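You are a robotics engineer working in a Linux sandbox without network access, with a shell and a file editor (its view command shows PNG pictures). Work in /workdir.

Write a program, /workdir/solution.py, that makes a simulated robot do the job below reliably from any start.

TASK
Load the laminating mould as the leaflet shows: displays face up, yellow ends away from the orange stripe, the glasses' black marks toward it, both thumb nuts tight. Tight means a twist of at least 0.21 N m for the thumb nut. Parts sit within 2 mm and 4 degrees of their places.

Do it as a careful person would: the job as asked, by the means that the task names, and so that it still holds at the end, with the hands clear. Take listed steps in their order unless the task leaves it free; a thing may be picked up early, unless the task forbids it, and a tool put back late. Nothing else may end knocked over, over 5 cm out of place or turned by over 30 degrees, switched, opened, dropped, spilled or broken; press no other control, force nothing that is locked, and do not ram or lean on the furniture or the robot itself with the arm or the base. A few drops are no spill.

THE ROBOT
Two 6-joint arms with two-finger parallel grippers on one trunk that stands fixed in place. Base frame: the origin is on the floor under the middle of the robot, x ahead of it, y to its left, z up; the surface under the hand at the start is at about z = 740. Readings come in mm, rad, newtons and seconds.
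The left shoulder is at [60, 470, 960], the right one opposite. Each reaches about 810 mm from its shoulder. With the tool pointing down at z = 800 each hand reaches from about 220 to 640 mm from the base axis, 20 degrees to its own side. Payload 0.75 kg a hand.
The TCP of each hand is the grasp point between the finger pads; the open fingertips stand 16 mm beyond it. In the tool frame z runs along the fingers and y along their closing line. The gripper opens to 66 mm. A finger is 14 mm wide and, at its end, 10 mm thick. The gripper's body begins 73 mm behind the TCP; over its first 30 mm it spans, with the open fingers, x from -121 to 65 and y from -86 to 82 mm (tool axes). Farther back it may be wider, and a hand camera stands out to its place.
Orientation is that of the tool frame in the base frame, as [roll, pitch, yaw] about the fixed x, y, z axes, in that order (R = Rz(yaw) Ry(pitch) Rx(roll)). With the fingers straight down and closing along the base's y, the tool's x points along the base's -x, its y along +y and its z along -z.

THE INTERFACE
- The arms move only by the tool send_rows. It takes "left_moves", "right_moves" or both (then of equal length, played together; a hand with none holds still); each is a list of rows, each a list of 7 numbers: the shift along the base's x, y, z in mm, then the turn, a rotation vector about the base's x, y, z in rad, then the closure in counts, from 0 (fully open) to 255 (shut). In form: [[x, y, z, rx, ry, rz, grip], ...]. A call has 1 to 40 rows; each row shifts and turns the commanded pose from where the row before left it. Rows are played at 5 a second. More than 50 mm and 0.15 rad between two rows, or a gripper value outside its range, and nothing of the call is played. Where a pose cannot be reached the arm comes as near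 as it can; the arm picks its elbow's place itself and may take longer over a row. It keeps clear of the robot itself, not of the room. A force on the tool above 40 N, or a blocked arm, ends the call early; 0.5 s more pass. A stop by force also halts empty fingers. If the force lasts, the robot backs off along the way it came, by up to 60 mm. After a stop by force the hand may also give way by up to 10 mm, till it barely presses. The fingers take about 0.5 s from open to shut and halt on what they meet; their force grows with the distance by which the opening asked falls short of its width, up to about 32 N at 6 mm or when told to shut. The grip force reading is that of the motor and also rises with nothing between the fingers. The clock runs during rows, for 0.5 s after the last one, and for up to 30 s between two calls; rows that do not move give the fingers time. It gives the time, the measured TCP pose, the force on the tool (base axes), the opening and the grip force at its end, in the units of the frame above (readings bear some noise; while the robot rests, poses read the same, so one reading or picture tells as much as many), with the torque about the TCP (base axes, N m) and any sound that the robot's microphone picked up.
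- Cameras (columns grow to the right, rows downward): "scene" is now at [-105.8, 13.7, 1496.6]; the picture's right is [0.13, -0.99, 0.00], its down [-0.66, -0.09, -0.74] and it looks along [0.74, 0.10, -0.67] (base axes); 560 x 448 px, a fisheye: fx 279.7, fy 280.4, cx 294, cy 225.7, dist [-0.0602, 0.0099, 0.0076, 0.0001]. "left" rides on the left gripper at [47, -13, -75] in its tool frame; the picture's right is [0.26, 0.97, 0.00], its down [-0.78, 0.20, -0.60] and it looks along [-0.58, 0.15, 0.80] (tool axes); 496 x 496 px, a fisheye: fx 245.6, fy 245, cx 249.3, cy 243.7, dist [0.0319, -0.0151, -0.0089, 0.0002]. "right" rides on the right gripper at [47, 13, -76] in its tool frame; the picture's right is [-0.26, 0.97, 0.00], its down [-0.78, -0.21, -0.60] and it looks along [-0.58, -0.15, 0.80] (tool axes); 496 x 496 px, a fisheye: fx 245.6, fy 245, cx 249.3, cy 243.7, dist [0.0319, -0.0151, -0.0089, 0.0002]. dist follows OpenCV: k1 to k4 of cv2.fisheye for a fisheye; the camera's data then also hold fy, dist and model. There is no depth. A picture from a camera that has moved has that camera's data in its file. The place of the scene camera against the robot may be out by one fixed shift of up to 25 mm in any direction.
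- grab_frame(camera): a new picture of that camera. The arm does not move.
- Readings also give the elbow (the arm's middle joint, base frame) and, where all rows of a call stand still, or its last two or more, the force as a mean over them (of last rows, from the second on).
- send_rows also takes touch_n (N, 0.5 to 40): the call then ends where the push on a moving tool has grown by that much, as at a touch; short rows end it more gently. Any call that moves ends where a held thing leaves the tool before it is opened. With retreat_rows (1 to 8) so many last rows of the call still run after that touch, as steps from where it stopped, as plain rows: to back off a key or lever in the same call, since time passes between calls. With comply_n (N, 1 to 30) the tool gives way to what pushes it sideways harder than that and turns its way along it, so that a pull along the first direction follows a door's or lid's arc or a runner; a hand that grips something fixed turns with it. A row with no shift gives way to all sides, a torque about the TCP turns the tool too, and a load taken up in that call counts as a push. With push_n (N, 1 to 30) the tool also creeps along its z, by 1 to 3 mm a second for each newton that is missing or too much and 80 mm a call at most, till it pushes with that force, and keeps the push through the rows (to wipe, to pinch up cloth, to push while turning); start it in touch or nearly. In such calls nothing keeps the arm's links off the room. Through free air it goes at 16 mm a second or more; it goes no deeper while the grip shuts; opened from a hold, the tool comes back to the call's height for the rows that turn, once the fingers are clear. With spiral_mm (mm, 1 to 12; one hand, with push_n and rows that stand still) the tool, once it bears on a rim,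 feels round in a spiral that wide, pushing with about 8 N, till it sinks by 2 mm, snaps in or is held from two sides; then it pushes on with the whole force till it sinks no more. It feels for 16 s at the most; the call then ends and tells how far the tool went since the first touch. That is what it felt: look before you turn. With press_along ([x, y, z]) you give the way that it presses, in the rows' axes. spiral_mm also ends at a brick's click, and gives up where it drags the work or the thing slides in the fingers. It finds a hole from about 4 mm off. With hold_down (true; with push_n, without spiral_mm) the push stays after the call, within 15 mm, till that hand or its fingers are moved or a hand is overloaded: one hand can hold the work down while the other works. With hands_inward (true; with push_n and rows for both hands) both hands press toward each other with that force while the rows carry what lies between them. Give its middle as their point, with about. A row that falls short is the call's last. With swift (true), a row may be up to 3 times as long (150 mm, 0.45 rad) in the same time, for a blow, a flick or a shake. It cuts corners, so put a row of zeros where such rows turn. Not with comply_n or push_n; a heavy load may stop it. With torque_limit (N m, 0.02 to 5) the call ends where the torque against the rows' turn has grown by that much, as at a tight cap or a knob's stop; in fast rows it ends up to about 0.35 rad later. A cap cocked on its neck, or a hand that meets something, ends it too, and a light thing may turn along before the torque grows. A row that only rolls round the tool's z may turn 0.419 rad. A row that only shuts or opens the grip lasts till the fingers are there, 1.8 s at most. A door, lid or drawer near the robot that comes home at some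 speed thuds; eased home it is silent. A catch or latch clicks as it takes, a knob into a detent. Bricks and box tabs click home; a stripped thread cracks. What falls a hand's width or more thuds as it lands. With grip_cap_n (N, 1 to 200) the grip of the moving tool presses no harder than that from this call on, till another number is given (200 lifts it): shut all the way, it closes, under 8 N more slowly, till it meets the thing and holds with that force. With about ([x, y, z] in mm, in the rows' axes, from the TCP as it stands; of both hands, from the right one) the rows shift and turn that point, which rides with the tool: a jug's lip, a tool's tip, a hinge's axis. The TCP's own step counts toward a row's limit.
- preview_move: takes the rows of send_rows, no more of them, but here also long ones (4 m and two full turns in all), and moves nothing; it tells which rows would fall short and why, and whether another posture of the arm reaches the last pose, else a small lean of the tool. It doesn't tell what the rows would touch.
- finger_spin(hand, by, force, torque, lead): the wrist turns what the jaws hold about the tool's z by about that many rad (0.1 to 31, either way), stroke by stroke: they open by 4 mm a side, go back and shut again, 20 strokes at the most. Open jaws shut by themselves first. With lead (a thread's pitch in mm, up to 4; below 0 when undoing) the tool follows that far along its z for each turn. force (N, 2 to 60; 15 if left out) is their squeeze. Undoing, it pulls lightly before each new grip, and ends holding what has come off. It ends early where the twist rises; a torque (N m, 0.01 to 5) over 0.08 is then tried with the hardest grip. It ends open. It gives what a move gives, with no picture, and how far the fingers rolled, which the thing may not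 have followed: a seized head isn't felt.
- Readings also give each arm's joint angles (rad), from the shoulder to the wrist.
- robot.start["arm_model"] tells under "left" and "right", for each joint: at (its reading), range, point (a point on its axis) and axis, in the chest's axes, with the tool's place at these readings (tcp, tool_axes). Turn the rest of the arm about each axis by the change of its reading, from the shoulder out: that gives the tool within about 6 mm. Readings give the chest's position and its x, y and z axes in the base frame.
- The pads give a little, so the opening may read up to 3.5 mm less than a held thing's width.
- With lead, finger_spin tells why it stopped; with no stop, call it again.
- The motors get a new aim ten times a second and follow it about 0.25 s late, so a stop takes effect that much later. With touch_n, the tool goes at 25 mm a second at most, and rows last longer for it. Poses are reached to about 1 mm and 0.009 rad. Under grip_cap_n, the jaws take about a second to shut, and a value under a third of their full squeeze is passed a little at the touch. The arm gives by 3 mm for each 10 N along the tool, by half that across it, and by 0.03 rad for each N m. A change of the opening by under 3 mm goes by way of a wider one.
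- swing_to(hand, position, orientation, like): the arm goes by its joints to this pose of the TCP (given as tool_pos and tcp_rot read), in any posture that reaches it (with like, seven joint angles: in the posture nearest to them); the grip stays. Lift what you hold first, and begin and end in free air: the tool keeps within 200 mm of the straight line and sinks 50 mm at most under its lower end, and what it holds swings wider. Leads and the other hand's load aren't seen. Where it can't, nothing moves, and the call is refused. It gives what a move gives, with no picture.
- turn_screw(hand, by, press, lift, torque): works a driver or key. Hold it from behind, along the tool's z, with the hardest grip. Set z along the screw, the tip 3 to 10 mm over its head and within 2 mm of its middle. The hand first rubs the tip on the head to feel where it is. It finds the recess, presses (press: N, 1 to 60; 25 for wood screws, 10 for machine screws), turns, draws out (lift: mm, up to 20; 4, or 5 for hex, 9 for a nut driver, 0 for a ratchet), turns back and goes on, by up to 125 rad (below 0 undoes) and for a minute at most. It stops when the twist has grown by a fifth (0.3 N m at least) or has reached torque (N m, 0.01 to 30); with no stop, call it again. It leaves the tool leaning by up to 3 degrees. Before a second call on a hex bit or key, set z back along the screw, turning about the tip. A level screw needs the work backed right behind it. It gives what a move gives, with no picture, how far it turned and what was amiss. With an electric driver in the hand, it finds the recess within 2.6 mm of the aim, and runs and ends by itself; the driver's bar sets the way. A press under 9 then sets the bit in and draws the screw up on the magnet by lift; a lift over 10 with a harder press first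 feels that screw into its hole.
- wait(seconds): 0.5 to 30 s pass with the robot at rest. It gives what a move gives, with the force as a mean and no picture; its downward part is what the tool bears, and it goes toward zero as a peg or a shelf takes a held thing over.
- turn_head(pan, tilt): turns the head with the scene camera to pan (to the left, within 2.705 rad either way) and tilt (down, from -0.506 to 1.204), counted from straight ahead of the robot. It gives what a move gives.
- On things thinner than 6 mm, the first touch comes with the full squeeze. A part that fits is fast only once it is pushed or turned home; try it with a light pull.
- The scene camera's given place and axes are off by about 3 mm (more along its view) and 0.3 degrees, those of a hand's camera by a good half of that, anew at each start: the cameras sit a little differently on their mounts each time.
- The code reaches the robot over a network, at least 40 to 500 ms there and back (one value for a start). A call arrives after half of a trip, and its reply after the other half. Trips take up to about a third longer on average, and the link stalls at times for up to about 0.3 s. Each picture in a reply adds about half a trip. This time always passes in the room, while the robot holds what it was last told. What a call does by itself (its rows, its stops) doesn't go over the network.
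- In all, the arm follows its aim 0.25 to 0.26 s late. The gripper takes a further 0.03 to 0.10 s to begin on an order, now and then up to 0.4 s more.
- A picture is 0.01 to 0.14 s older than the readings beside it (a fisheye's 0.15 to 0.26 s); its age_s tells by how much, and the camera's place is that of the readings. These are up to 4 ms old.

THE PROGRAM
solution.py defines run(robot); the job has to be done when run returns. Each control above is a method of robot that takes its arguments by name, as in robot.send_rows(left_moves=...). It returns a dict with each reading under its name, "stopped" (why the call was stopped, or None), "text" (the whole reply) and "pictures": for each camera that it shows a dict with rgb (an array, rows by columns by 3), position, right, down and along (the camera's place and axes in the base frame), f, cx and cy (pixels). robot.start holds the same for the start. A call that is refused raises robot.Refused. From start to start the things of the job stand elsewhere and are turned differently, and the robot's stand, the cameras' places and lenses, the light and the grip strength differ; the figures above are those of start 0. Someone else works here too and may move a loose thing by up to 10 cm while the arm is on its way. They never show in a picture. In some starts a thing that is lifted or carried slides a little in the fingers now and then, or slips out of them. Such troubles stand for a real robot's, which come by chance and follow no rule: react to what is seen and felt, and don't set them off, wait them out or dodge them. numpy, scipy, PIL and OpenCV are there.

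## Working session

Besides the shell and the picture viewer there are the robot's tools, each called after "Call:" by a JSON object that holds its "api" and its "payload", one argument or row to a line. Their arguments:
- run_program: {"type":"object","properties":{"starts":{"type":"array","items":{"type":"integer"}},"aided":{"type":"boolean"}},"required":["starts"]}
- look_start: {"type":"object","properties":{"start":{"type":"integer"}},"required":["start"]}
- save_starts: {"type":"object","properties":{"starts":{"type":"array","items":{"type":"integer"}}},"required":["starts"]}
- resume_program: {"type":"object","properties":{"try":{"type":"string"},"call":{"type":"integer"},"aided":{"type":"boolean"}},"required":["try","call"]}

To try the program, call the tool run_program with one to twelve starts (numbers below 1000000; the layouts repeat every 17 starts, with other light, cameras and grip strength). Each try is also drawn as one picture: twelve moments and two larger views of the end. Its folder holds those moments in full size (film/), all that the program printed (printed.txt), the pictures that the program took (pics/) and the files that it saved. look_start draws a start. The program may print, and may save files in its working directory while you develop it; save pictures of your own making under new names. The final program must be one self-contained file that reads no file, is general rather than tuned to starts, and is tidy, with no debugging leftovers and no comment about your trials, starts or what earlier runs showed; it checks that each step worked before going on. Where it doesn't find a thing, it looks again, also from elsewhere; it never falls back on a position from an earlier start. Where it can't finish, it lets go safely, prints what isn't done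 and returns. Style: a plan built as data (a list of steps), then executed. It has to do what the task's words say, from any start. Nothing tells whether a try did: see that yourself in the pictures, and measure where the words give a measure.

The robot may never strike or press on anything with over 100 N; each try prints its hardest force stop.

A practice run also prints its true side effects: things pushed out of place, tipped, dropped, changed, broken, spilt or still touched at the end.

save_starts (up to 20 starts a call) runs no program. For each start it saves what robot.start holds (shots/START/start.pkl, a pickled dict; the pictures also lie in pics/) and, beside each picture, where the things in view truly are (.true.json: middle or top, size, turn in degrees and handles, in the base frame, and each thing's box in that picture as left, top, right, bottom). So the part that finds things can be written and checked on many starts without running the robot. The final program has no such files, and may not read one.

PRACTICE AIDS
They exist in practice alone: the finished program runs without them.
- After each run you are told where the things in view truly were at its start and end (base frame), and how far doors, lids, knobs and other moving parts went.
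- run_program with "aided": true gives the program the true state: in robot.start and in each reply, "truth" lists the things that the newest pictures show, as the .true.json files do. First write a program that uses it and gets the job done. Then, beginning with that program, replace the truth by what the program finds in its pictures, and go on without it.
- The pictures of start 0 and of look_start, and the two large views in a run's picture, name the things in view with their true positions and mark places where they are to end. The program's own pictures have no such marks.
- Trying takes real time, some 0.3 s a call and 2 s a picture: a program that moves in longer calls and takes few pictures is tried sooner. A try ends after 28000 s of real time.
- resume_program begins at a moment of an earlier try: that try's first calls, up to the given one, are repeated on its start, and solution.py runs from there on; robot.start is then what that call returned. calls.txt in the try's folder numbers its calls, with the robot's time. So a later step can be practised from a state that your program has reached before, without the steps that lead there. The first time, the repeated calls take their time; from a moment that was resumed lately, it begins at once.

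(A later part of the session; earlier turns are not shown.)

Call:
{"api": "run_program", "payload": {
  "starts": [1],
  "aided": true
}}

```text
start 1: the program ran to its end; ended at 19 s after 18 calls; force stops 0; side effects: none; picture: runs/003_start1/film.png
truly, at the start (base frame, mm): laminating mould middle [376.0, 135.0, 766.0], turned -90.0 degrees; end guide middle [367.0, -129.0, 751.0], turned 163.0 degrees; end guide middle [309.0, -55.0, 751.0], turned -164.0 degrees; end guide middle [606.0, -86.0, 751.0], turned -44.0 degrees; end guide middle [524.0, -125.0, 751.0], turned -67.0 degrees; silicone pad middle [537.0, 432.0, 753.0], turned 161.0 degrees; silicone pad middle [587.0, 86.0, 752.0], turned 63.0 degrees; bare display middle [661.0, 383.0, 741.0], turned -176.0 degrees; bare display middle [533.0, 211.0, 754.0], turned -27.0 degrees; cover glass middle [634.0, 354.0, 749.0], turned -68.0 degrees; cover glass middle [551.0, 183.0, 752.0], turned 81.0 degrees; press plate middle [381.0, 405.0, 759.0], turned -82.0 degrees; thumb nut middle [627.0, -163.0, 748.0], turned 90.0 degrees; thumb nut middle [431.0, -72.0, 748.0], turned -176.0 degrees; sheet rest middle [563.0, 250.0, 745.0], turned -90.0 degrees; battery cell middle [345.0, -305.0, 743.0], turned -84.0 degrees
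truly, at the end (base frame, mm): laminating mould middle [376.0, 135.0, 766.0], turned -90.0 degrees; end guide middle [367.0, -129.0, 751.0], turned 163.0 degrees; end guide middle [309.0, -55.0, 751.0], turned -164.0 degrees; end guide middle [606.0, -86.0, 751.0], turned -44.0 degrees; end guide middle [524.0, -125.0, 751.0], turned -67.0 degrees; silicone pad middle [537.0, 432.0, 753.0], turned 161.0 degrees; silicone pad middle [587.0, 86.0, 752.0], turned 63.0 degrees; bare display middle [661.0, 383.0, 741.0], turned -176.0 degrees; bare display middle [533.0, 211.0, 754.0], turned -27.0 degrees; cover glass middle [634.0, 354.0, 749.0], turned -68.0 degrees; cover glass middle [551.0, 183.0, 752.0], turned 81.0 degrees; press plate middle [381.0, 405.0, 759.0], turned -82.0 degrees; thumb nut middle [627.0, -163.0, 748.0], turned 90.0 degrees; thumb nut middle [431.0, -72.0, 748.0], turned -176.0 degrees; sheet rest middle [563.0, 250.0, 745.0], turned -90.0 degrees; earpiece middle [425.0, -370.0, 743.0], turned -96.0 degrees
 17.0
left_tool_pos: [376.2, 139.3, 900.3]
left_tcp_rot: [3.126, -0.492, -3.134]
left_ft_force: [-5.3, 3.8, 0.4]
left_moment: [0.04, -0.04, 0.04]
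left_finger_gap: 66.0
left_grip_force: 0.0
left_joint angles: [0.681, 0.695, 0.0, 1.134, 0.297, 1.707, 0.667]
left_elbow: [245.0, 321.2, 1150.7]
right_tool_pos: [396.8, -398.2, 1053.2]
right_tcp_rot: [3.124, -0.005, 3.139]
right_ft_force: [0.4, 0.6, 1.2]
right_moment: [0.0, 0.03, -0.03]
right_finger_gap: 66.0
right_grip_force: 0.0
right_joint angles: [0.201, -0.045, 0.0, 1.648, 0.017, 1.541, 0.202]
right_elbow: [102.9, -461.2, 1261.3]
left joints allow a turn about the tool's z of: [3.665, -2.269]
chest position: [-0.9, -0.9, 959.5]
chest axes: [[1.0, 0.0, 0.0], [0.0, 1.0, 0.0], [0.0, 0.0, 1.0]]
head pan, tilt: [0.246, 0.642]
dict_keys(['stopped', 'text', 'time', 'left_tool_pos', 'left_tcp_rot', 'left_ft_force', 'left_moment', 'left_finger_gap', 'left_grip_force', 'left_joint angles', 'left_elbow', 'right_tool_pos', 'right_tcp_rot', 'right_ft_force', 'right_moment', 'right_finger_gap', 'right_grip_force', 'right_joint angles', 'right_elbow', "left joints allow a turn about the tool's z of", 'chest position', 'chest axes', 'head pan, tilt', 'truth', 'pictures']) dict_keys([])
taken
time: 19.0
left_tool_pos: [496.4, 256.3, 899.0]
left_tcp_rot: [-3.141, -0.401, -3.139]
left_ft_force: [-7.2, 3.1, 0.1]
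left_moment: [-0.03, -0.03, 0.04]
left_finger_gap: 66.0
left_grip_force: 0.1
left_joint angles: [0.393, 0.817, 0.0, 0.887, 0.157, 1.81, 0.403]
left_elbow: [302.5, 371.0, 1122.5]
right_tool_pos: [396.8, -398.2, 1053.1]
right_tcp_rot: [3.124, -0.005, 3.139]
right_ft_force: [0.0, 0.6, 0.7]
right_moment: [0.0, 0.02, -0.06]
right_finger_gap: 66.0
right_grip_force: 0.1
right_joint angles: [0.201, -0.045, 0.0, 1.648, 0.017, 1.541, 0.202]
right_elbow: [102.9, -461.2, 1261.3]
left joints allow a turn about the tool's z of: [3.316, -2.618]
chest position: [-0.9, -0.9, 959.5]
chest axes: [[1.0, 0.0, 0.0], [0.0, 1.0, 0.0], [0.0, 0.0, 1.0]]
head pan, tilt: [0.246, 0.642]
dict_keys(['stopped', 'text', 'time', 'left_tool_pos', 'left_tcp_rot', 'left_ft_force', 'left_moment', 'left_finger_gap', 'left_grip_force', 'left_joint angles', 'left_elbow', 'right_tool_pos', 'right_tcp_rot', 'right_ft_force', 'right_moment', 'right_finger_gap', 'right_grip_force', 'right_joint angles', 'right_elbow', "left joints allow a turn about the tool's z of", 'chest position', 'chest axes', 'head pan, tilt', 'truth', 'pictures']) dict_keys([])
taken
taken
```

```bash
cd /workdir; ls -R runs/003_start1; cat runs/003_start1/calls.txt | cut -c1-200; head -60 runs/003_start1/printed.txt
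```

```text
runs/003_start1:
calls.txt
film
film.png
log.pkl
pics
printed.txt
solution.py

runs/003_start1/film:
00_0s.png
01_0s.png
02_5s.png
03_5s.png
04_11s.png
05_11s.png
06_17s.png
07_17s.png
08_19s.png
09_19s.png
10_19s.png
11_19s.png

runs/003_start1/pics:
000_left.json
000_left.png
000_right.json
000_right.png
000_scene.json
000_scene.png
004_left.json
004_left.png
006_left.json
006_left.png
008_left.json
008_left.png
011_left.json
011_left.png
013_left.json
013_left.png
015_left.json
015_left.png
018_left.json
018_left.png
020_left.json
020_left.png
021_scene.json
021_scene.png
1 3.0 s send_rows
2 5.2 s send_rows
3 5.3 s grab_frame
4 6.6 s send_rows
5 6.7 s grab_frame
6 8.3 s send_rows
7 8.4 s grab_frame
8 10.6 s send_rows
9 10.7 s grab_frame
10 12.2 s send_rows
11 12.3 s grab_frame
12 15.0 s send_rows
13 15.1 s grab_frame
14 17.0 s send_rows
15 17.1 s grab_frame
16 19.0 s send_rows
17 19.1 s grab_frame
18 19.3 s grab_frame
dict_keys(['stopped', 'text', 'time', 'left_tool_pos', 'left_tcp_rot', 'left_ft_force', 'left_moment', 'left_finger_gap', 'left_grip_force', 'left_joint angles', 'left_elbow', 'right_tool_pos', 'right_tcp_rot', 'right_ft_force', 'right_moment', 'right_finger_gap', 'right_grip_force', 'right_joint angles', 'right_elbow', 'chest position', 'chest axes', 'head pan, tilt', 'truth', 'pictures', 'arm_model'])
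time: 3.0
left_tool_pos: [419.6, 307.1, 1007.0]
left_tcp_rot: [3.137, -0.016, 3.141]
left_ft_force: [1.2, -0.4, 0.2]
left_moment: [0.08, 0.07, 0.0]
left_finger_gap: 66.0
left_grip_force: 0.1
left_joint angles: [0.421, 0.145, 0.0, 1.566, 0.002, 1.45, 0.419]
left_elbow: [153.7, 427.8, 1247.5]
right_tool_pos: [398.3, -396.8, 1054.4]
right_tcp_rot: [3.126, -0.004, 3.137]
right_ft_force: [0.6, 0.0, 1.7]
right_moment: [-0.06, 0.04, -0.07]
right_finger_gap: 66.0
right_grip_force: 0.0
right_joint angles: [0.202, -0.045, 0.0, 1.644, 0.016, 1.543, 0.206]
right_elbow: [102.9, -461.2, 1261.3]
right joints allow a turn about the tool's z of: [2.793, -3.142]
chest position: [-0.9, -0.9, 959.5]
chest axes: [[1.0, 0.0, 0.0], [0.0, 1.0, 0.0], [0.0, 0.0, 1.0]]
head pan, tilt: [0.246, 0.642]
dict_keys(['stopped', 'text', 'time', 'left_tool_pos', 'left_tcp_rot', 'left_ft_force', 'left_moment', 'left_finger_gap', 'left_grip_force', 'left_joint angles', 'left_elbow', 'right_tool_pos', 'right_tcp_rot', 'right_ft_force', 'right_moment', 'right_finger_gap', 'right_grip_force', 'right_joint angles', 'right_elbow', "right joints allow a turn about the tool's z of", 'chest position', 'chest axes', 'head pan, tilt', 'truth', 'pictures']) dict_keys([])
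time: 5.2
left_tool_pos: [560.1, 155.6, 951.8]
left_tcp_rot: [3.131, 0.59, 3.129]
left_ft_force: [-4.4, 3.5, 0.6]
left_moment: [0.01, 0.08, 0.02]
left_finger_gap: 66.0
left_grip_force: 0.1
left_joint angles: [0.681, 0.553, 0.0, 1.239, -0.457, 0.925, 0.871]
left_elbow: [220.5, 336.7, 1185.1]
right_tool_pos: [398.3, -396.8, 1054.2]
right_tcp_rot: [3.124, -0.004, 3.139]
right_ft_force: [-0.2, 0.3, 1.8]
right_moment: [-0.02, 0.06, -0.09]
right_finger_gap: 66.0
right_grip_force: 0.1
right_joint angles: [0.202, -0.045, 0.0, 1.646, 0.017, 1.543, 0.204]
right_elbow: [102.9, -461.2, 1261.3]
left joints allow a turn about the tool's z of: [3.84, -2.094]
chest position: [-0.9, -0.9, 959.5]
chest axes: [[1.0, 0.0, 0.0], [0.0, 1.0, 0.0], [0.0, 0.0, 1.0]]
head pan, tilt: [0.246, 0.642]
dict_keys(['stopped', 'text', 'time', 'left_tool_pos', 'left_tcp_rot', 'left_ft_force', 'left_moment', 'left_finger_gap', 'left_grip_force', 'left_joint angles', 'left_elbow', 'right_tool_pos', 'right_tcp_rot', 'right_ft_force', 'right_moment', 'right_finger_gap', 'right_grip_force', 'right_joint angles', 'right_elbow', "left joints allow a turn about the tool's z of", 'chest position', 'chest axes', 'head pan, tilt', 'truth', 'pictures']) dict_keys([])
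taken
time: 6.6
left_tool_pos: [596.1, 151.0, 894.8]
left_tcp_rot: [3.129, 0.696, 3.119]
left_ft_force: [-4.6, 2.9, 0.4]
left_moment: [0.02, 0.04, 0.01]
left_finger_gap: 66.0
left_grip_force: 0.1
left_joint angles: [0.665, 0.691, 0.0, 1.234, -0.625, 0.738, 1.014]
left_elbow: [247.6, 323.7, 1152.6]
right_tool_pos: [398.3, -396.8, 1054.0]
right_tcp_rot: [3.124, -0.004, 3.139]
right_ft_force: [0.3, 0.3, 0.2]
right_moment: [-0.04, 0.05, -0.08]
right_finger_gap: 66.0
```

View /workdir/runs/003_start1/film.png

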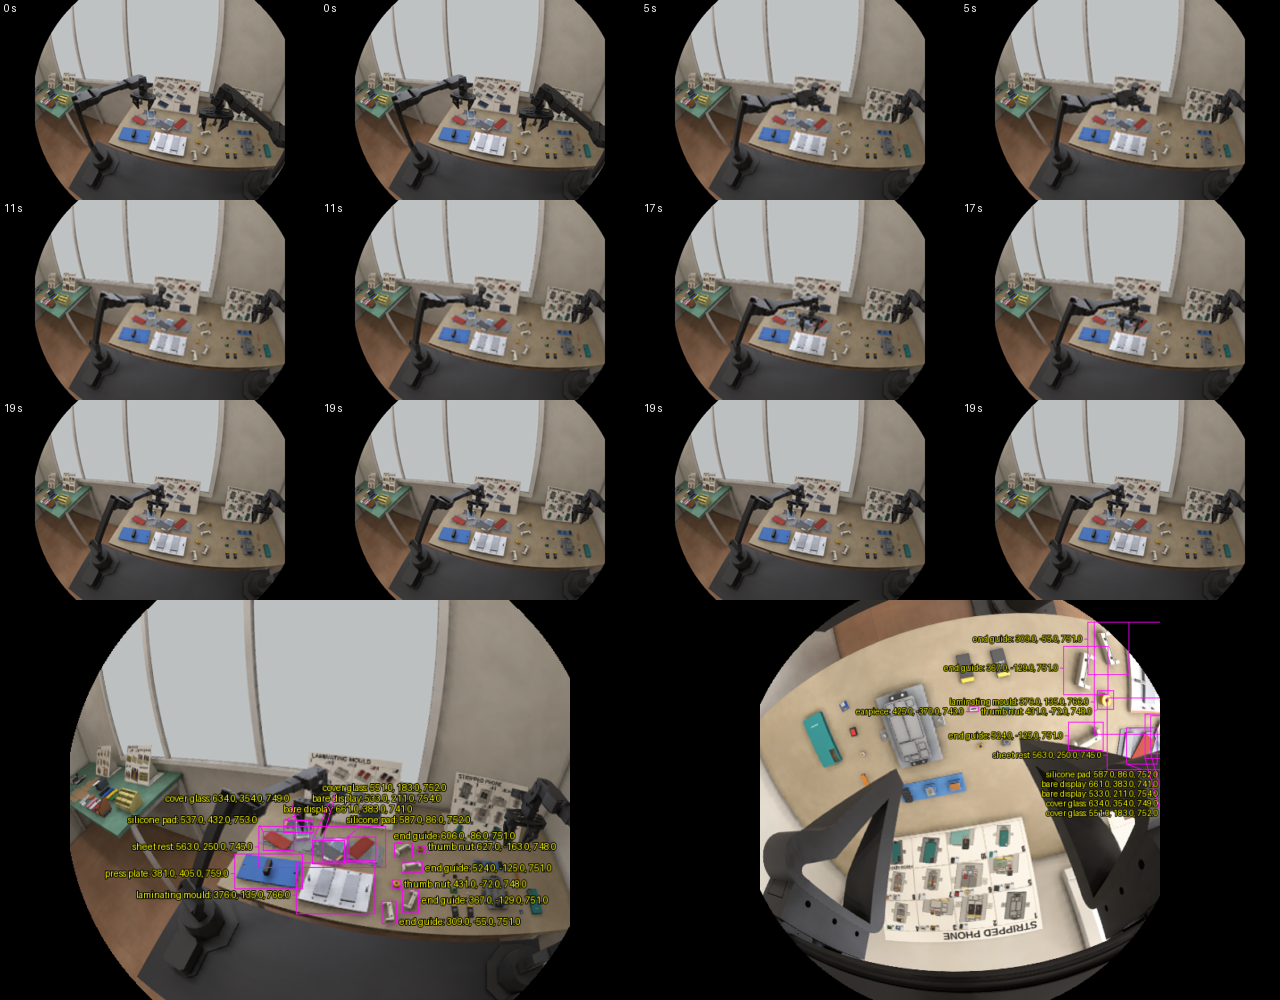

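```bash
cd /workdir; python3 -c "
import cv2,numpy as np
ims=[cv2.imread(f'runs/003_start1/pics/{n}_left.png')[::-1,::-1] for n in ['004','006','008','011','013','015']]
cv2.imwrite('pics/a.png',np.vstack([np.hstack(ims[:3]),np.hstack(ims[3:])]))
ims=[cv2.resize(cv2.imread(f'runs/003_start1/pics/{n}_left.png')[::-1,::-1],None,fx=2,fy=2,interpolation=cv2.INTER_CUBIC) for n in ['018','020']]
cv2.imwrite('pics/b.png',np.hstack(ims))
"
```

```text
(no output)
```

View /workdir/pics/a.png

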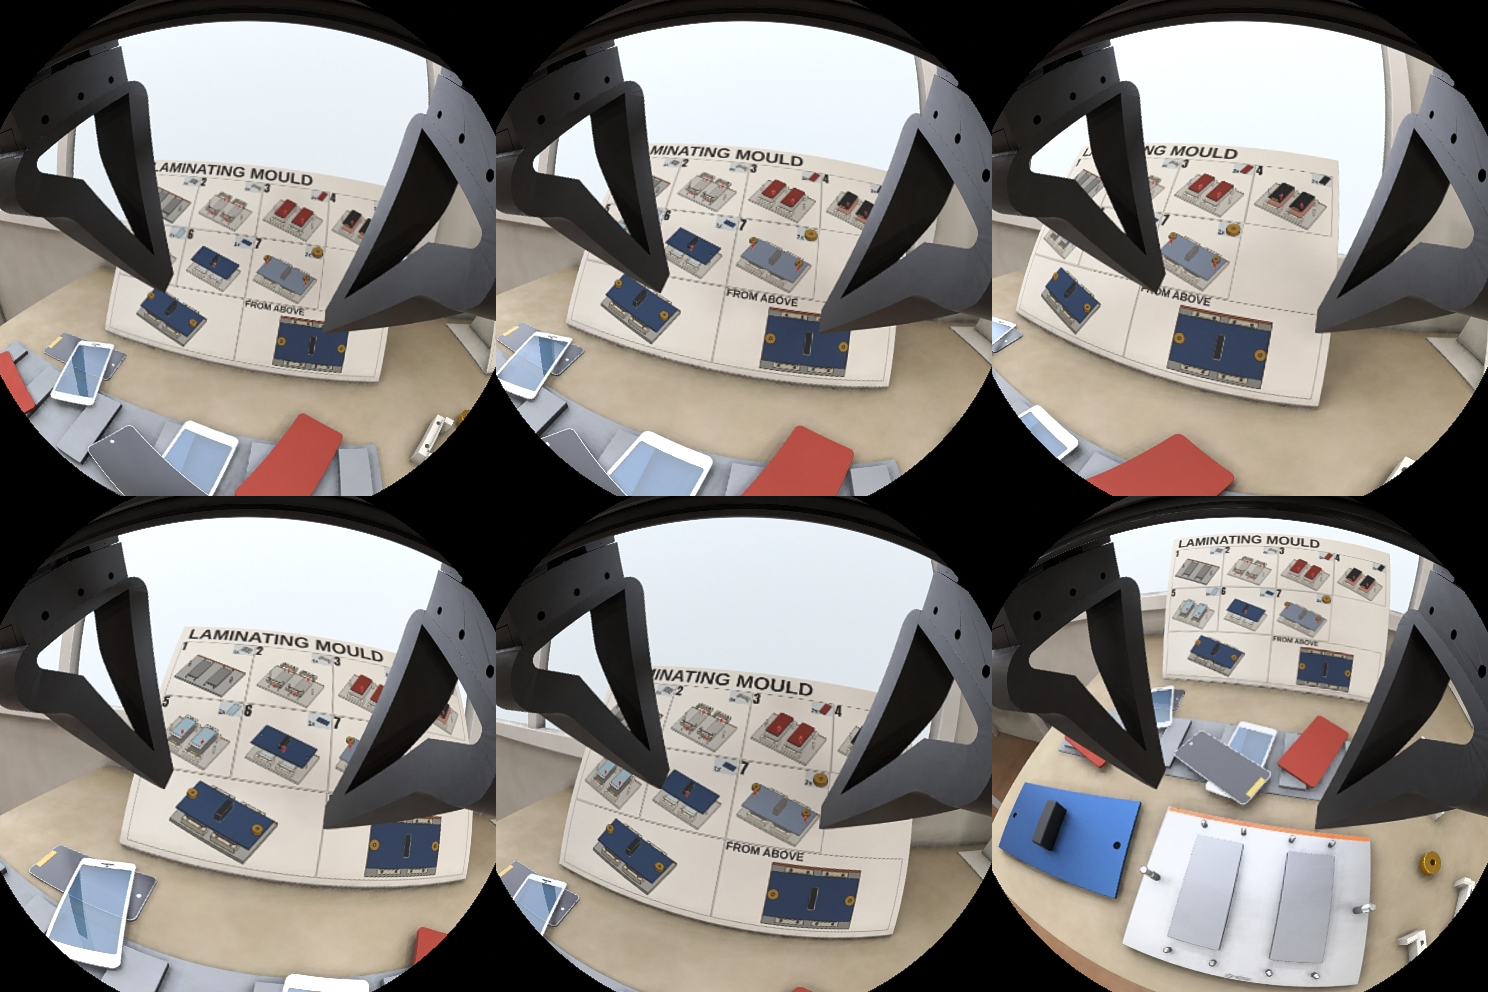

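View /workdir/pics/b.png

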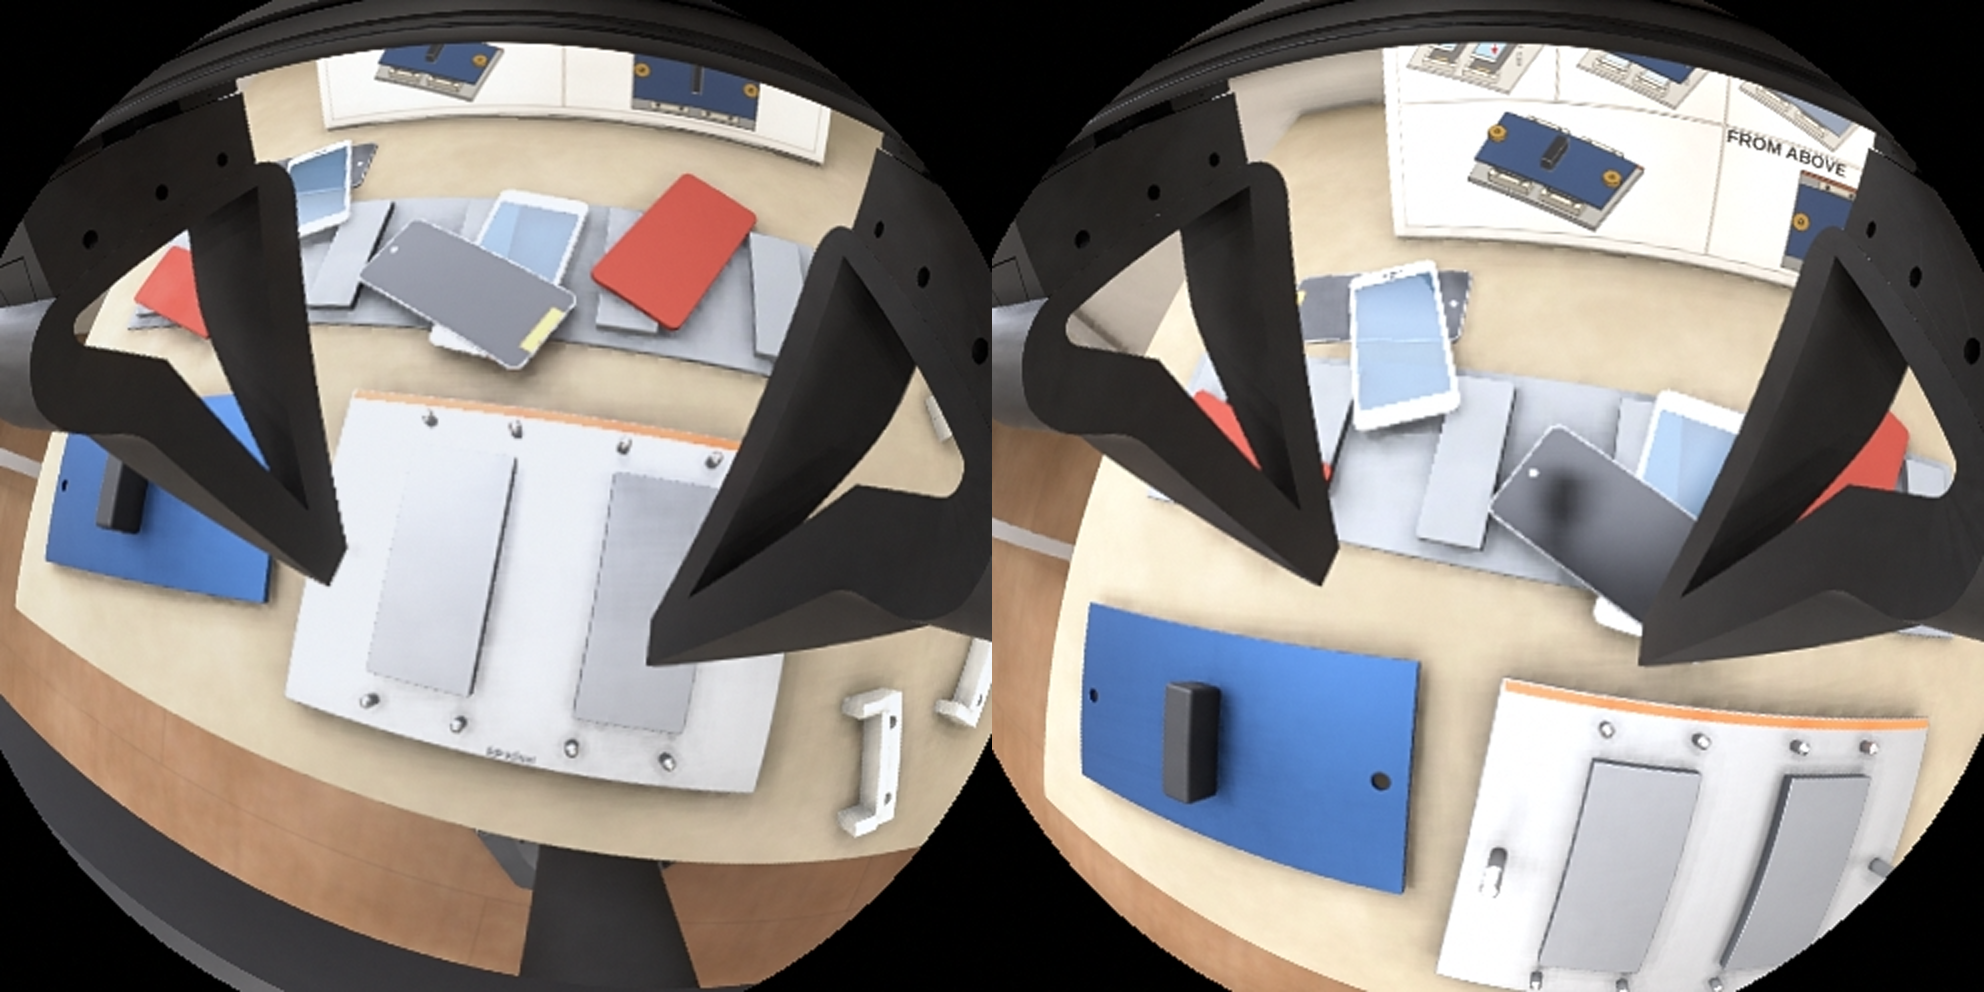

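```bash
cd /workdir; cat > solution.py <<'EOF'
import numpy as np, pickle
from scipy.spatial.transform import Rotation as Rot

def run(robot):
    cmd = {h: (np.array(robot.start[h+'_tool_pos'],float), Rot.from_euler('xyz', robot.start[h+'_tcp_rot'])) for h in ('left','right')}
    log=[robot.start]
    def go(h, p, R, g=0):
        p0,R0 = cmd[h]
        d = np.array(p,float)-p0; w=(R*R0.inv()).as_rotvec()
        n=int(max(np.linalg.norm(d)/30, np.linalg.norm(w)/0.1))+1
        rows=[[*(d/n),*(w/n),g]]*n+[[0,0,0,0,0,0,g]]*2
        r=robot.send_rows(**{h+'_moves':[list(map(float,x)) for x in rows]})
        cmd[h]=(np.array(p,float),R)
        r['cmd']=(h,np.array(p,float),R.as_matrix())
        log.append(r)
        if r['stopped']: print(r['text'])
        return r
    down=Rot.from_matrix(np.diag([-1,1,-1.]))
    def look(h):
        r=robot.grab_frame(camera=h); log.append(r); return r
    go('right',[400,-400,1050],down)
    for y,z,x,pit in [(290,920,690,-0.75),(220,920,700,-0.75),(130,920,680,-0.75),(60,920,660,-0.75),(290,860,680,-0.7),(160,860,680,-0.7)]:
        go('left',[x,y,z],Rot.from_rotvec([0,pit,0])*down)
        look('left')
    go('left',[450,150,950],down)
    for (x,y,z,pit,yaw) in [(376,135,900,0.5,0),(376,135,850,0.5,0),(376,135,850,0,0),(376,135,850,0,-0.8),(376,135,850,0,-1.57),(376,135,850,0,-2.3),(376,135,850,0,-3.1),(376,135,850,0,-1.57),(376,135,850,0,0),(376,135,850,0,0.8),(376,135,850,0,1.57),(376,135,850,0,0.5),
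        (330,185,820,0,0),(330,85,820,0,0),(420,85,820,0,0),(420,185,820,0,0),(376,235,830,0,0),(376,35,830,0,0),(300,135,810,-0.5,0),(376,135,900,0,0)]:
        go('left',[x,y,z],Rot.from_rotvec([0,0,yaw])*Rot.from_rotvec([0,pit,0])*down); look('left')
    pickle.dump(log,open('log.pkl','wb'))
EOF
python3 -c "
import pickle
l=pickle.load(open('runs/003_start1/log.pkl','rb'))
print(l[2].keys()); print(l[2].get('truth'))
"
```

```text
dict_keys(['stopped', 'text', 'taken', 'truth', 'pictures'])
[{'name': 'laminating mould', 'centre': [376.0, 135.0, 766.0], 'size': [240.0, 170.0, 53.0], 'yaw': -90.0, 'tilt': 0, 'foot_top_z': [740.0, 793.0]}, {'name': 'end guide', 'centre': [367.0, -129.0, 751.0], 'size': [74.0, 28.0, 22.0], 'yaw': 163.0, 'tilt': 0, 'foot_top_z': [740.0, 762.0]}, {'name': 'end guide', 'centre': [309.0, -55.0, 751.0], 'size': [74.0, 28.0, 22.0], 'yaw': -164.0, 'tilt': 0, 'foot_top_z': [740.0, 762.0]}, {'name': 'end guide', 'centre': [606.0, -86.0, 751.0], 'size': [74.0, 28.0, 22.0], 'yaw': -44.0, 'tilt': 0, 'foot_top_z': [740.0, 762.0]}, {'name': 'end guide', 'centre': [524.0, -125.0, 751.0], 'size': [74.0, 28.0, 22.0], 'yaw': -67.0, 'tilt': 0, 'foot_top_z': [740.0, 762.0]}, {'name': 'silicone pad', 'centre': [537.0, 432.0, 753.0], 'size': [58.0, 126.0, 4.0], 'yaw': 161.0, 'tilt': 0, 'foot_top_z': [751.0, 755.0]}, {'name': 'silicone pad', 'centre': [587.0, 86.0, 752.0], 'size': [58.0, 126.0, 4.0], 'yaw': 63.0, 'tilt': 7, 'foot_top_z': [743.0, 760.0]}, {'name': 'bare display', 'centre': [661.0, 383.0, 741.0], 'size': [58.0, 126.0, 2.0], 'yaw': -176.0, 'tilt': 0, 'foot_top_z': [740.0, 742.0]}, {'name': 'bare display', 'centre': [533.0, 211.0, 754.0], 'size': [58.0, 126.0, 2.0], 'yaw': -27.0, 'tilt': 0, 'foot_top_z': [752.0, 755.0]}, {'name': 'cover glass', 'centre':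 [634.0, 354.0, 749.0], 'size': [58.0, 126.0, 1.0], 'yaw': -68.0, 'tilt': 6, 'foot_top_z': [741.0, 757.0]}, {'name': 'cover glass', 'centre': [551.0, 183.0, 752.0], 'size': [58.0, 126.0, 1.0], 'yaw': 81.0, 'tilt': 0, 'foot_top_z': [751.0, 752.0]}, {'name': 'press plate', 'centre': [381.0, 405.0, 759.0], 'size': [236.0, 124.0, 38.0], 'yaw': -82.0, 'tilt': 0, 'foot_top_z': [740.0, 778.0]}, {'name': 'thumb nut', 'centre': [627.0, -163.0, 748.0], 'size': [30.0, 30.0, 16.0], 'yaw': 90.0, 'tilt': 0, 'foot_top_z': [740.0, 756.0]}, {'name': 'thumb nut', 'centre': [431.0, -72.0, 748.0], 'size': [30.0, 30.0, 16.0], 'yaw': -176.0, 'tilt': 0, 'foot_top_z': [740.0, 756.0]}, {'name': 'sheet rest', 'centre': [563.0, 250.0, 745.0], 'size': [516.0, 110.0, 11.0], 'yaw': -90.0, 'tilt': 0, 'foot_top_z': [740.0, 751.0]}, {'name': 'mould leaflet', 'centre': [819.0, 175.0, 873.0], 'size': [420.0, 193.0, 265.0], 'yaw': -90.0, 'tilt': 0, 'foot_top_z': [740.0, 1005.0]}]
```

Call:
{"api": "run_program", "payload": {
  "starts": [1],
  "aided": true
}}

```text
start 1: the program ran to its end; ended at 73 s after 54 calls; force stops 0; side effects: none; picture: runs/004_start1/film.png
truly, at the start (base frame, mm): laminating mould middle [376.0, 135.0, 766.0], turned -90.0 degrees; end guide middle [367.0, -129.0, 751.0], turned 163.0 degrees; end guide middle [309.0, -55.0, 751.0], turned -164.0 degrees; end guide middle [606.0, -86.0, 751.0], turned -44.0 degrees; end guide middle [524.0, -125.0, 751.0], turned -67.0 degrees; silicone pad middle [537.0, 432.0, 753.0], turned 161.0 degrees; silicone pad middle [587.0, 86.0, 752.0], turned 63.0 degrees; bare display middle [661.0, 383.0, 741.0], turned -176.0 degrees; bare display middle [533.0, 211.0, 754.0], turned -27.0 degrees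; cover glass middle [634.0, 354.0, 749.0], turned -68.0 degrees; cover glass middle [551.0, 183.0, 752.0], turned 81.0 degrees; press plate middle [381.0, 405.0, 759.0], turned -82.0 degrees; thumb nut middle [627.0, -163.0, 748.0], turned 90.0 degrees; thumb nut middle [431.0, -72.0, 748.0], turned -176.0 degrees; sheet rest middle [563.0, 250.0, 745.0], turned -90.0 degrees; battery cell middle [345.0, -305.0, 743.0], turned -84.0 degrees
truly, at the end (base frame, mm): laminating mould middle [376.0, 135.0, 766.0], turned -90.0 degrees; end guide middle [367.0, -129.0, 751.0], turned 163.0 degrees; end guide middle [309.0, -55.0, 751.0], turned -164.0 degrees; end guide middle [606.0, -86.0, 751.0], turned -44.0 degrees; end guide middle [524.0, -125.0, 751.0], turned -67.0 degrees; silicone pad middle [537.0, 432.0, 753.0], turned 161.0 degrees; silicone pad middle [587.0, 86.0, 752.0], turned 63.0 degrees; bare display middle [661.0, 383.0, 741.0], turned -176.0 degrees; bare display middle [533.0, 211.0, 754.0], turned -27.0 degrees; cover glass middle [634.0, 354.0, 749.0], turned -68.0 degrees; cover glass middle [551.0, 183.0, 752.0], turned 81.0 degrees; press plate middle [381.0, 405.0, 759.0], turned -82.0 degrees; thumb nut middle [627.0, -163.0, 748.0], turned 90.0 degrees; thumb nut middle [431.0, -72.0, 748.0], turned -176.0 degrees; sheet rest middle [563.0, 250.0, 745.0], turned -90.0 degrees; earpiece middle [425.0, -370.0, 743.0], turned -96.0 degrees
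```

```bash
cd /workdir; mkdir -p dev; cat > dev/u.py <<'EOF'
import numpy as np, cv2, pickle
np.set_printoptions(precision=3, suppress=True, linewidth=200)
def load(run):
    import glob
    return pickle.load(open(glob.glob(f'/workdir/runs/{run}*/log.pkl')[0],'rb'))
def frames(log):
    out=[]; last=None
    for r in log:
        if 'time' in r: last=r
        for c,p in r['pictures'].items():
            out.append(dict(cam=c,pic=p,read=last,truth=r.get('truth')))
    return out
def sheet(ims,cols,name,scale=1,flip=False,labels=None):
    ims=[np.ascontiguousarray(im[::-1,::-1] if flip else im) for im in ims]
    if scale!=1: ims=[cv2.resize(im,None,fx=scale,fy=scale,interpolation=cv2.INTER_CUBIC if scale>1 else cv2.INTER_AREA) for im in ims]
    H=max(i.shape[0] for i in ims); W=max(i.shape[1] for i in ims)
    rows=(len(ims)+cols-1)//cols
    o=np.zeros((rows*H,cols*W,3),np.uint8)
    for k,im in enumerate(ims):
        if im.ndim==2: im=np.dstack([im]*3)
        y,x=(k//cols)*H,(k%cols)*W
        o[y:y+im.shape[0],x:x+im.shape[1]]=im
        if labels is not None: cv2.putText(o,str(labels[k]),(x+3,y+16),0,0.55,(255,255,0),1,cv2.LINE_AA)
    cv2.imwrite('/workdir/pics/'+name+'.png',o[:,:,::-1])
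EOF
cd dev; python3 -c "
from u import *
l=load('004'); 
import pprint
for h in ('left','right'):
    m=l[0]['arm_model'][h]
    for k,v in m.items():
        if isinstance(v,list) and isinstance(v[0],dict):
            for j in v: print(j)
        else: print(k,v)
print(l[0]['arm_model'].keys())
F=frames(l)[3:]
sheet([f['pic']['rgb'][130:460,70:430] for f in F[:6]],3,'a',1.8,True)
for f in F:
    r=f['read']; print(r['cmd'][1], np.array(r['left_tool_pos'])-r['cmd'][1], r['left_ft_force'], r['left_joint angles'])
"
```

```text
at [0.42028, 0.14486, 0.0, 1.56521, -0.00035, 1.45159, 0.41923]
range [[-3.05433, 3.05433], [-1.81514, 1.22173], [0.0, 0.0], [0.03491, 3.10669], [-3.05433, 3.05433], [-1.8326, 2.19911], [-3.05433, 3.05433]]
point [[60.0, 470.0, -48.0], [60.0, 470.0, 0.0], [60.0, 470.0, 0.0], [153.4, 428.3, 288.3], [334.2, 347.5, 260.5], [424.6, 307.1, 246.6], [422.7, 308.0, 141.9]]
axis [[0.0, 0.0, -1.0], [0.408, 0.913, 0.0], [0.0, 0.0, 0.0], [0.408, 0.913, 0.0], [-0.9041, 0.404, 0.1389], [0.408, 0.913, 0.0004], [0.0183, -0.0086, 0.9998]]
slides [False, False, False, False, False, False, False]
tcp [421.0, 308.8, 46.9]
tool_axes [[-0.9998, 0.0002, 0.0175], [0.0004, 1.0, 0.0086], [-0.0175, 0.0086, -0.9998]]
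at [1.05976, 0.32655, 0.0, 1.0643, 0.00122, 1.77186, 1.05313]
range [[-3.05433, 3.05433], [-1.81514, 1.22173], [0.0, 0.0], [0.03491, 3.10669], [-3.05433, 3.05433], [-1.8326, 2.19911], [-3.05433, 3.05433]]
point [[60.0, -470.0, -48.1], [60.0, -470.0, 0.0], [60.0, -470.0, 0.0], [134.6, -336.9, 265.1], [230.9, -165.2, 300.8], [279.0, -79.4, 318.7], [277.8, -81.3, 214.0]]
axis [[0.0, 0.0, 1.0], [-0.8723, 0.489, 0.0], [0.0, 0.0, 0.0], [-0.8723, 0.489, 0.0], [0.4811, 0.8582, 0.1789], [-0.8724, 0.4888, 0.0013], [-0.0114, -0.0178, -0.9998]]
slides [False, False, False, False, False, False, False]
tcp [276.8, -83.0, 119.0]
tool_axes [[-0.9999, -0.006, 0.0107], [-0.0062, 0.9998, -0.0177], [-0.0106, -0.0178, -0.9998]]
dict_keys(['left', 'right'])
[690. 290. 920.] [-3.1 -2.3 -7. ] [-5.5, 1.7, -0.3] [0.351, 0.702, 0.0, 1.178, -0.417, 0.595, 0.599]
[700. 220. 920.] [-0.4  2.4 -6.9] [-8.2, 4.1, 0.3] [0.457, 0.86, 0.0, 0.876, -0.445, 0.771, 0.668]
[680. 130. 920.] [ 0.9  1.4 -9.5] [-7.7, 5.8, -0.4] [0.609, 1.082, 0.0, 0.456, -0.476, 1.018, 0.728]
[660.  60. 920.] [17.2 56.2 -7.3] [-1.8, 1.9, 1.4] [0.635, 1.189, 0.0, 0.239, -0.469, 1.119, 0.707]
[680. 290. 860.] [ 10.   53.9 -16.9] [6.0, -1.5, -1.7] [0.244, 0.773, 0.0, 1.265, -0.351, 0.464, 0.506]
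[680. 160. 860.] [10.4 56.5 -6.5] [-7.0, 4.5, 0.9] [0.468, 0.932, 0.0, 0.927, -0.468, 0.7, 0.731]
[376. 135. 900.] [14.3 60.4  0.7] [-4.4, 3.6, 0.1] [0.576, 0.616, 0.0, 1.274, 0.26, 1.676, 0.56]
[376. 135. 850.] [16.6 56.8  3.6] [1.3, -0.1, 1.1] [0.578, 0.682, 0.0, 1.318, 0.26, 1.555, 0.534]
[376. 135. 850.] [13.5 58.3 -5.5] [4.2, -1.9, -1.2] [0.7, 0.435, 0.0, 1.709, 0.0, 1.007, 0.695]
[376. 135. 850.] [10.8 57.5 -5.4] [0.8, -1.4, -1.3] [0.7, 0.433, 0.0, 1.71, 0.014, 1.016, -0.103]
[376. 135. 850.] [ 8.7 56.4 -4.1] [-1.8, 0.5, -0.5] [0.7, 0.433, 0.0, 1.707, 0.023, 1.028, -0.887]
[376. 135. 850.] [ 9.  57.6 -1. ] [-4.1, 2.0, 0.4] [0.698, 0.435, 0.0, 1.689, 0.019, 1.054, -1.613]
[376. 135. 850.] [11.7 57.1 -0.8] [-4.1, 2.7, 0.7] [0.698, 0.442, 0.0, 1.677, 0.007, 1.068, -2.403]
[376. 135. 850.] [11.7 56.4 -4.8] [2.9, -2.1, -1.0] [0.698, 0.442, 0.0, 1.695, 0.021, 1.028, -0.895]
[376. 135. 850.] [13.1 60.3 -6.3] [1.0, -0.7, -1.4] [0.698, 0.435, 0.0, 1.71, -0.005, 1.014, 0.7]
[376. 135. 850.] [11.7 58.9 -5.7] [1.7, -0.3, -1.8] [0.707, 0.435, 0.0, 1.71, -0.019, 1.018, 1.511]
[376. 135. 850.] [10.7 58.5 -0.2] [-2.3, 3.5, 0.6] [0.709, 0.435, 0.0, 1.689, -0.023, 1.049, 2.285]
[376. 135. 850.] [15.4 55.4 -2.3] [3.1, -2.9, 0.2] [0.709, 0.435, 0.0, 1.7, -0.019, 1.014, 1.22]
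[330. 185. 820.] [11.7 55.2 -1.6] [2.7, -2.9, -2.1] [0.688, 0.314, 0.0, 2.028, -0.005, 0.805, 0.691]
[330.  85. 820.] [12.3 59.4 -0.2] [-2.5, 4.7, -0.1] [0.86, 0.475, 0.0, 1.738, -0.009, 0.929, 0.867]
[420.  85. 820.] [ 9.6 54.4 -2. ] [-4.6, 3.3, 0.8] [0.731, 0.663, 0.0, 1.4, -0.007, 1.084, 0.731]
[420. 185. 820.] [11.1 55.9 -6.4] [3.9, -2.7, -2.1] [0.555, 0.508, 0.0, 1.702, -0.003, 0.944, 0.557]
[376. 235. 830.] [13.  54.1 -1.4] [3.4, -3.8, -2.1] [0.503, 0.319, 0.0, 1.974, -0.002, 0.855, 0.499]
[376.  35. 830.] [13.7 58.9 -1.1] [-4.6, 4.8, 0.2] [0.852, 0.66, 0.0, 1.367, -0.007, 1.121, 0.853]
[300. 135. 810.] [13.9 58.8 -0.3] [2.9, -3.0, -2.0] [1.052, 0.305, 0.0, 2.215, -0.918, 0.564, 1.824]
[376. 135. 900.] [10.1 59.  -1.7] [-3.9, 2.8, -0.4] [0.709, 0.34, 0.0, 1.66, -0.007, 1.145, 0.707]
```

View /workdir/pics/a.png

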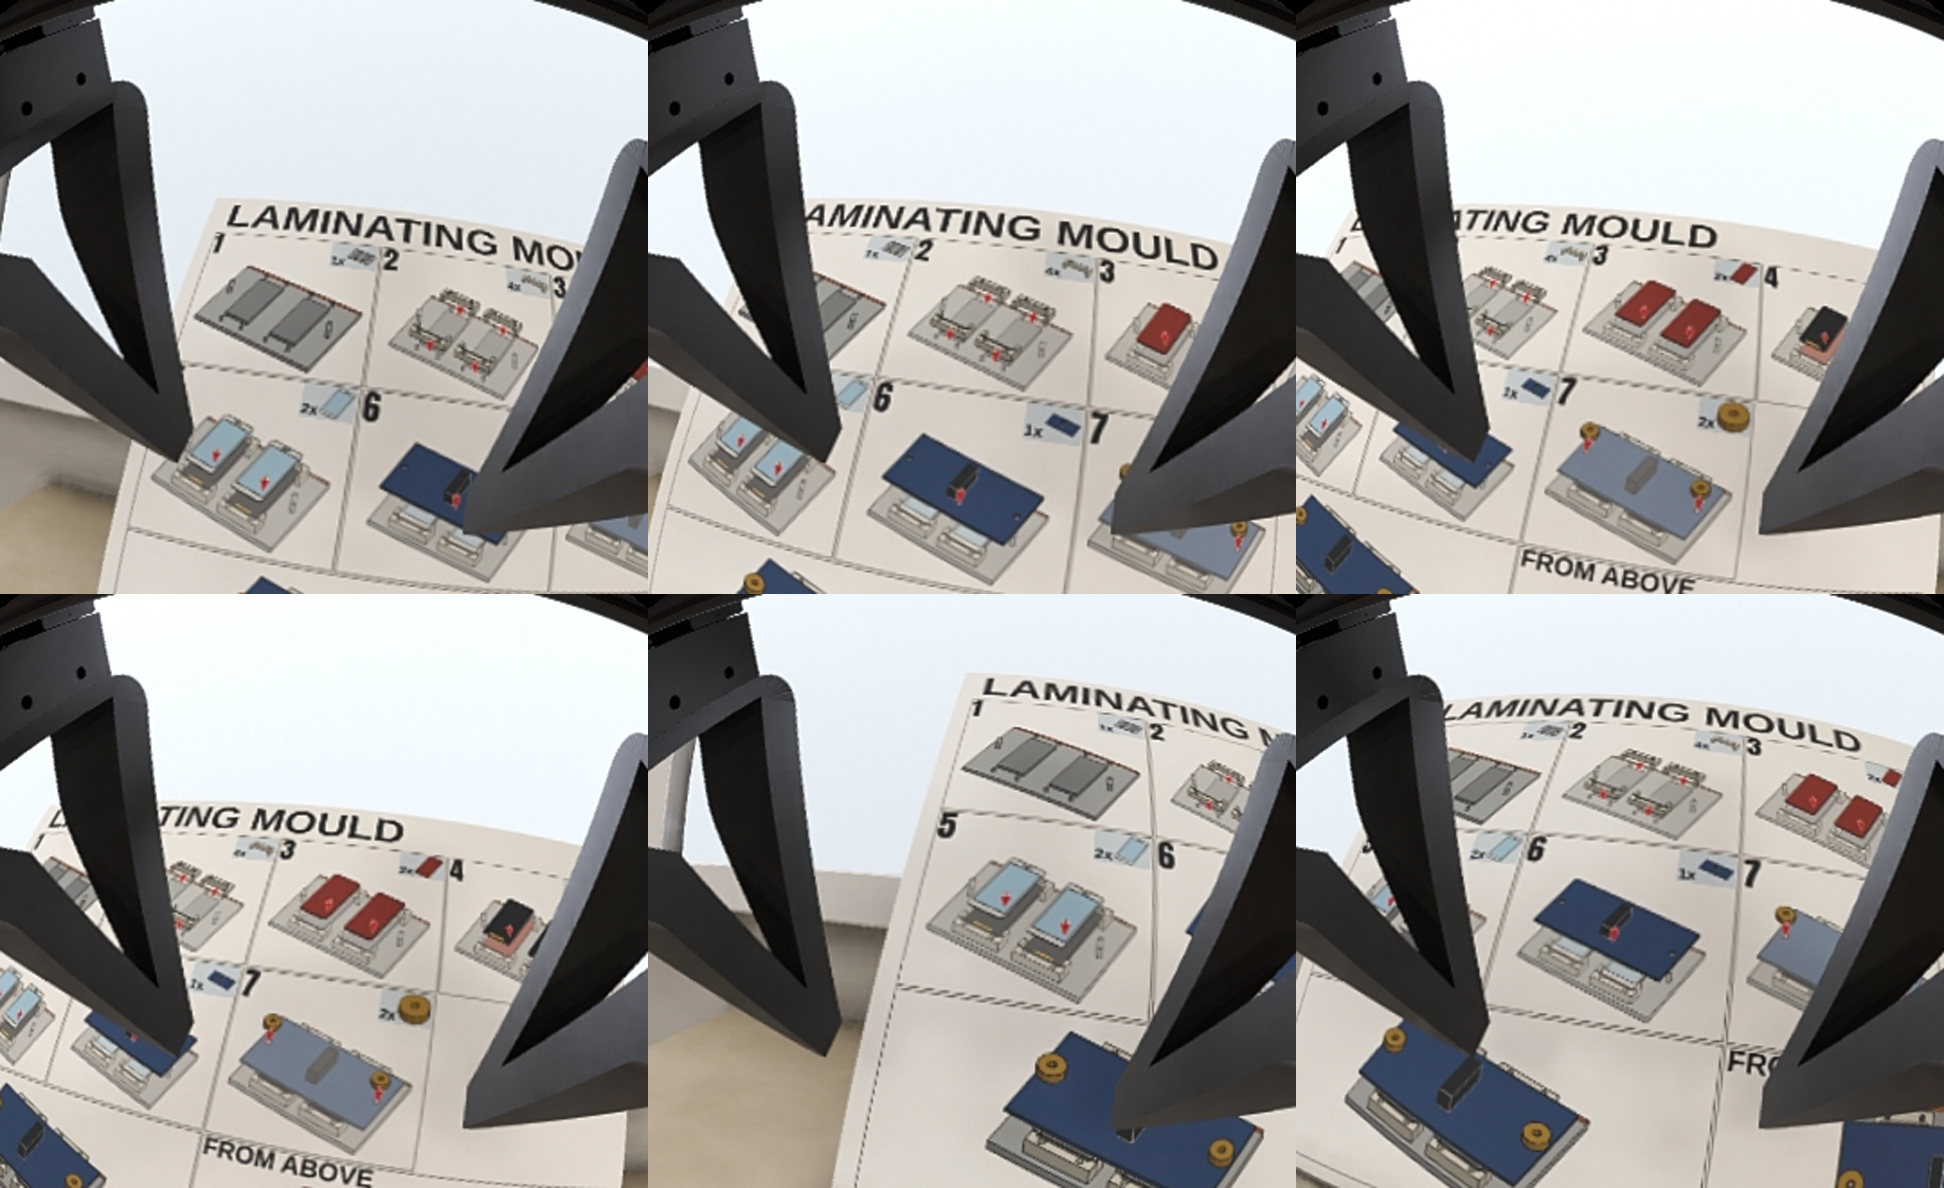

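```bash
cd /workdir/dev; python3 -c "
from u import *
l=load('004'); 
F=frames(l)[9:]
sheet([f['pic']['rgb'] for f in F[:12]],4,'a',1,True,range(12))
sheet([F[i]['pic']['rgb'] for i in (15,18)],2,'b',2,True)
"
```

```text
(no output)
```

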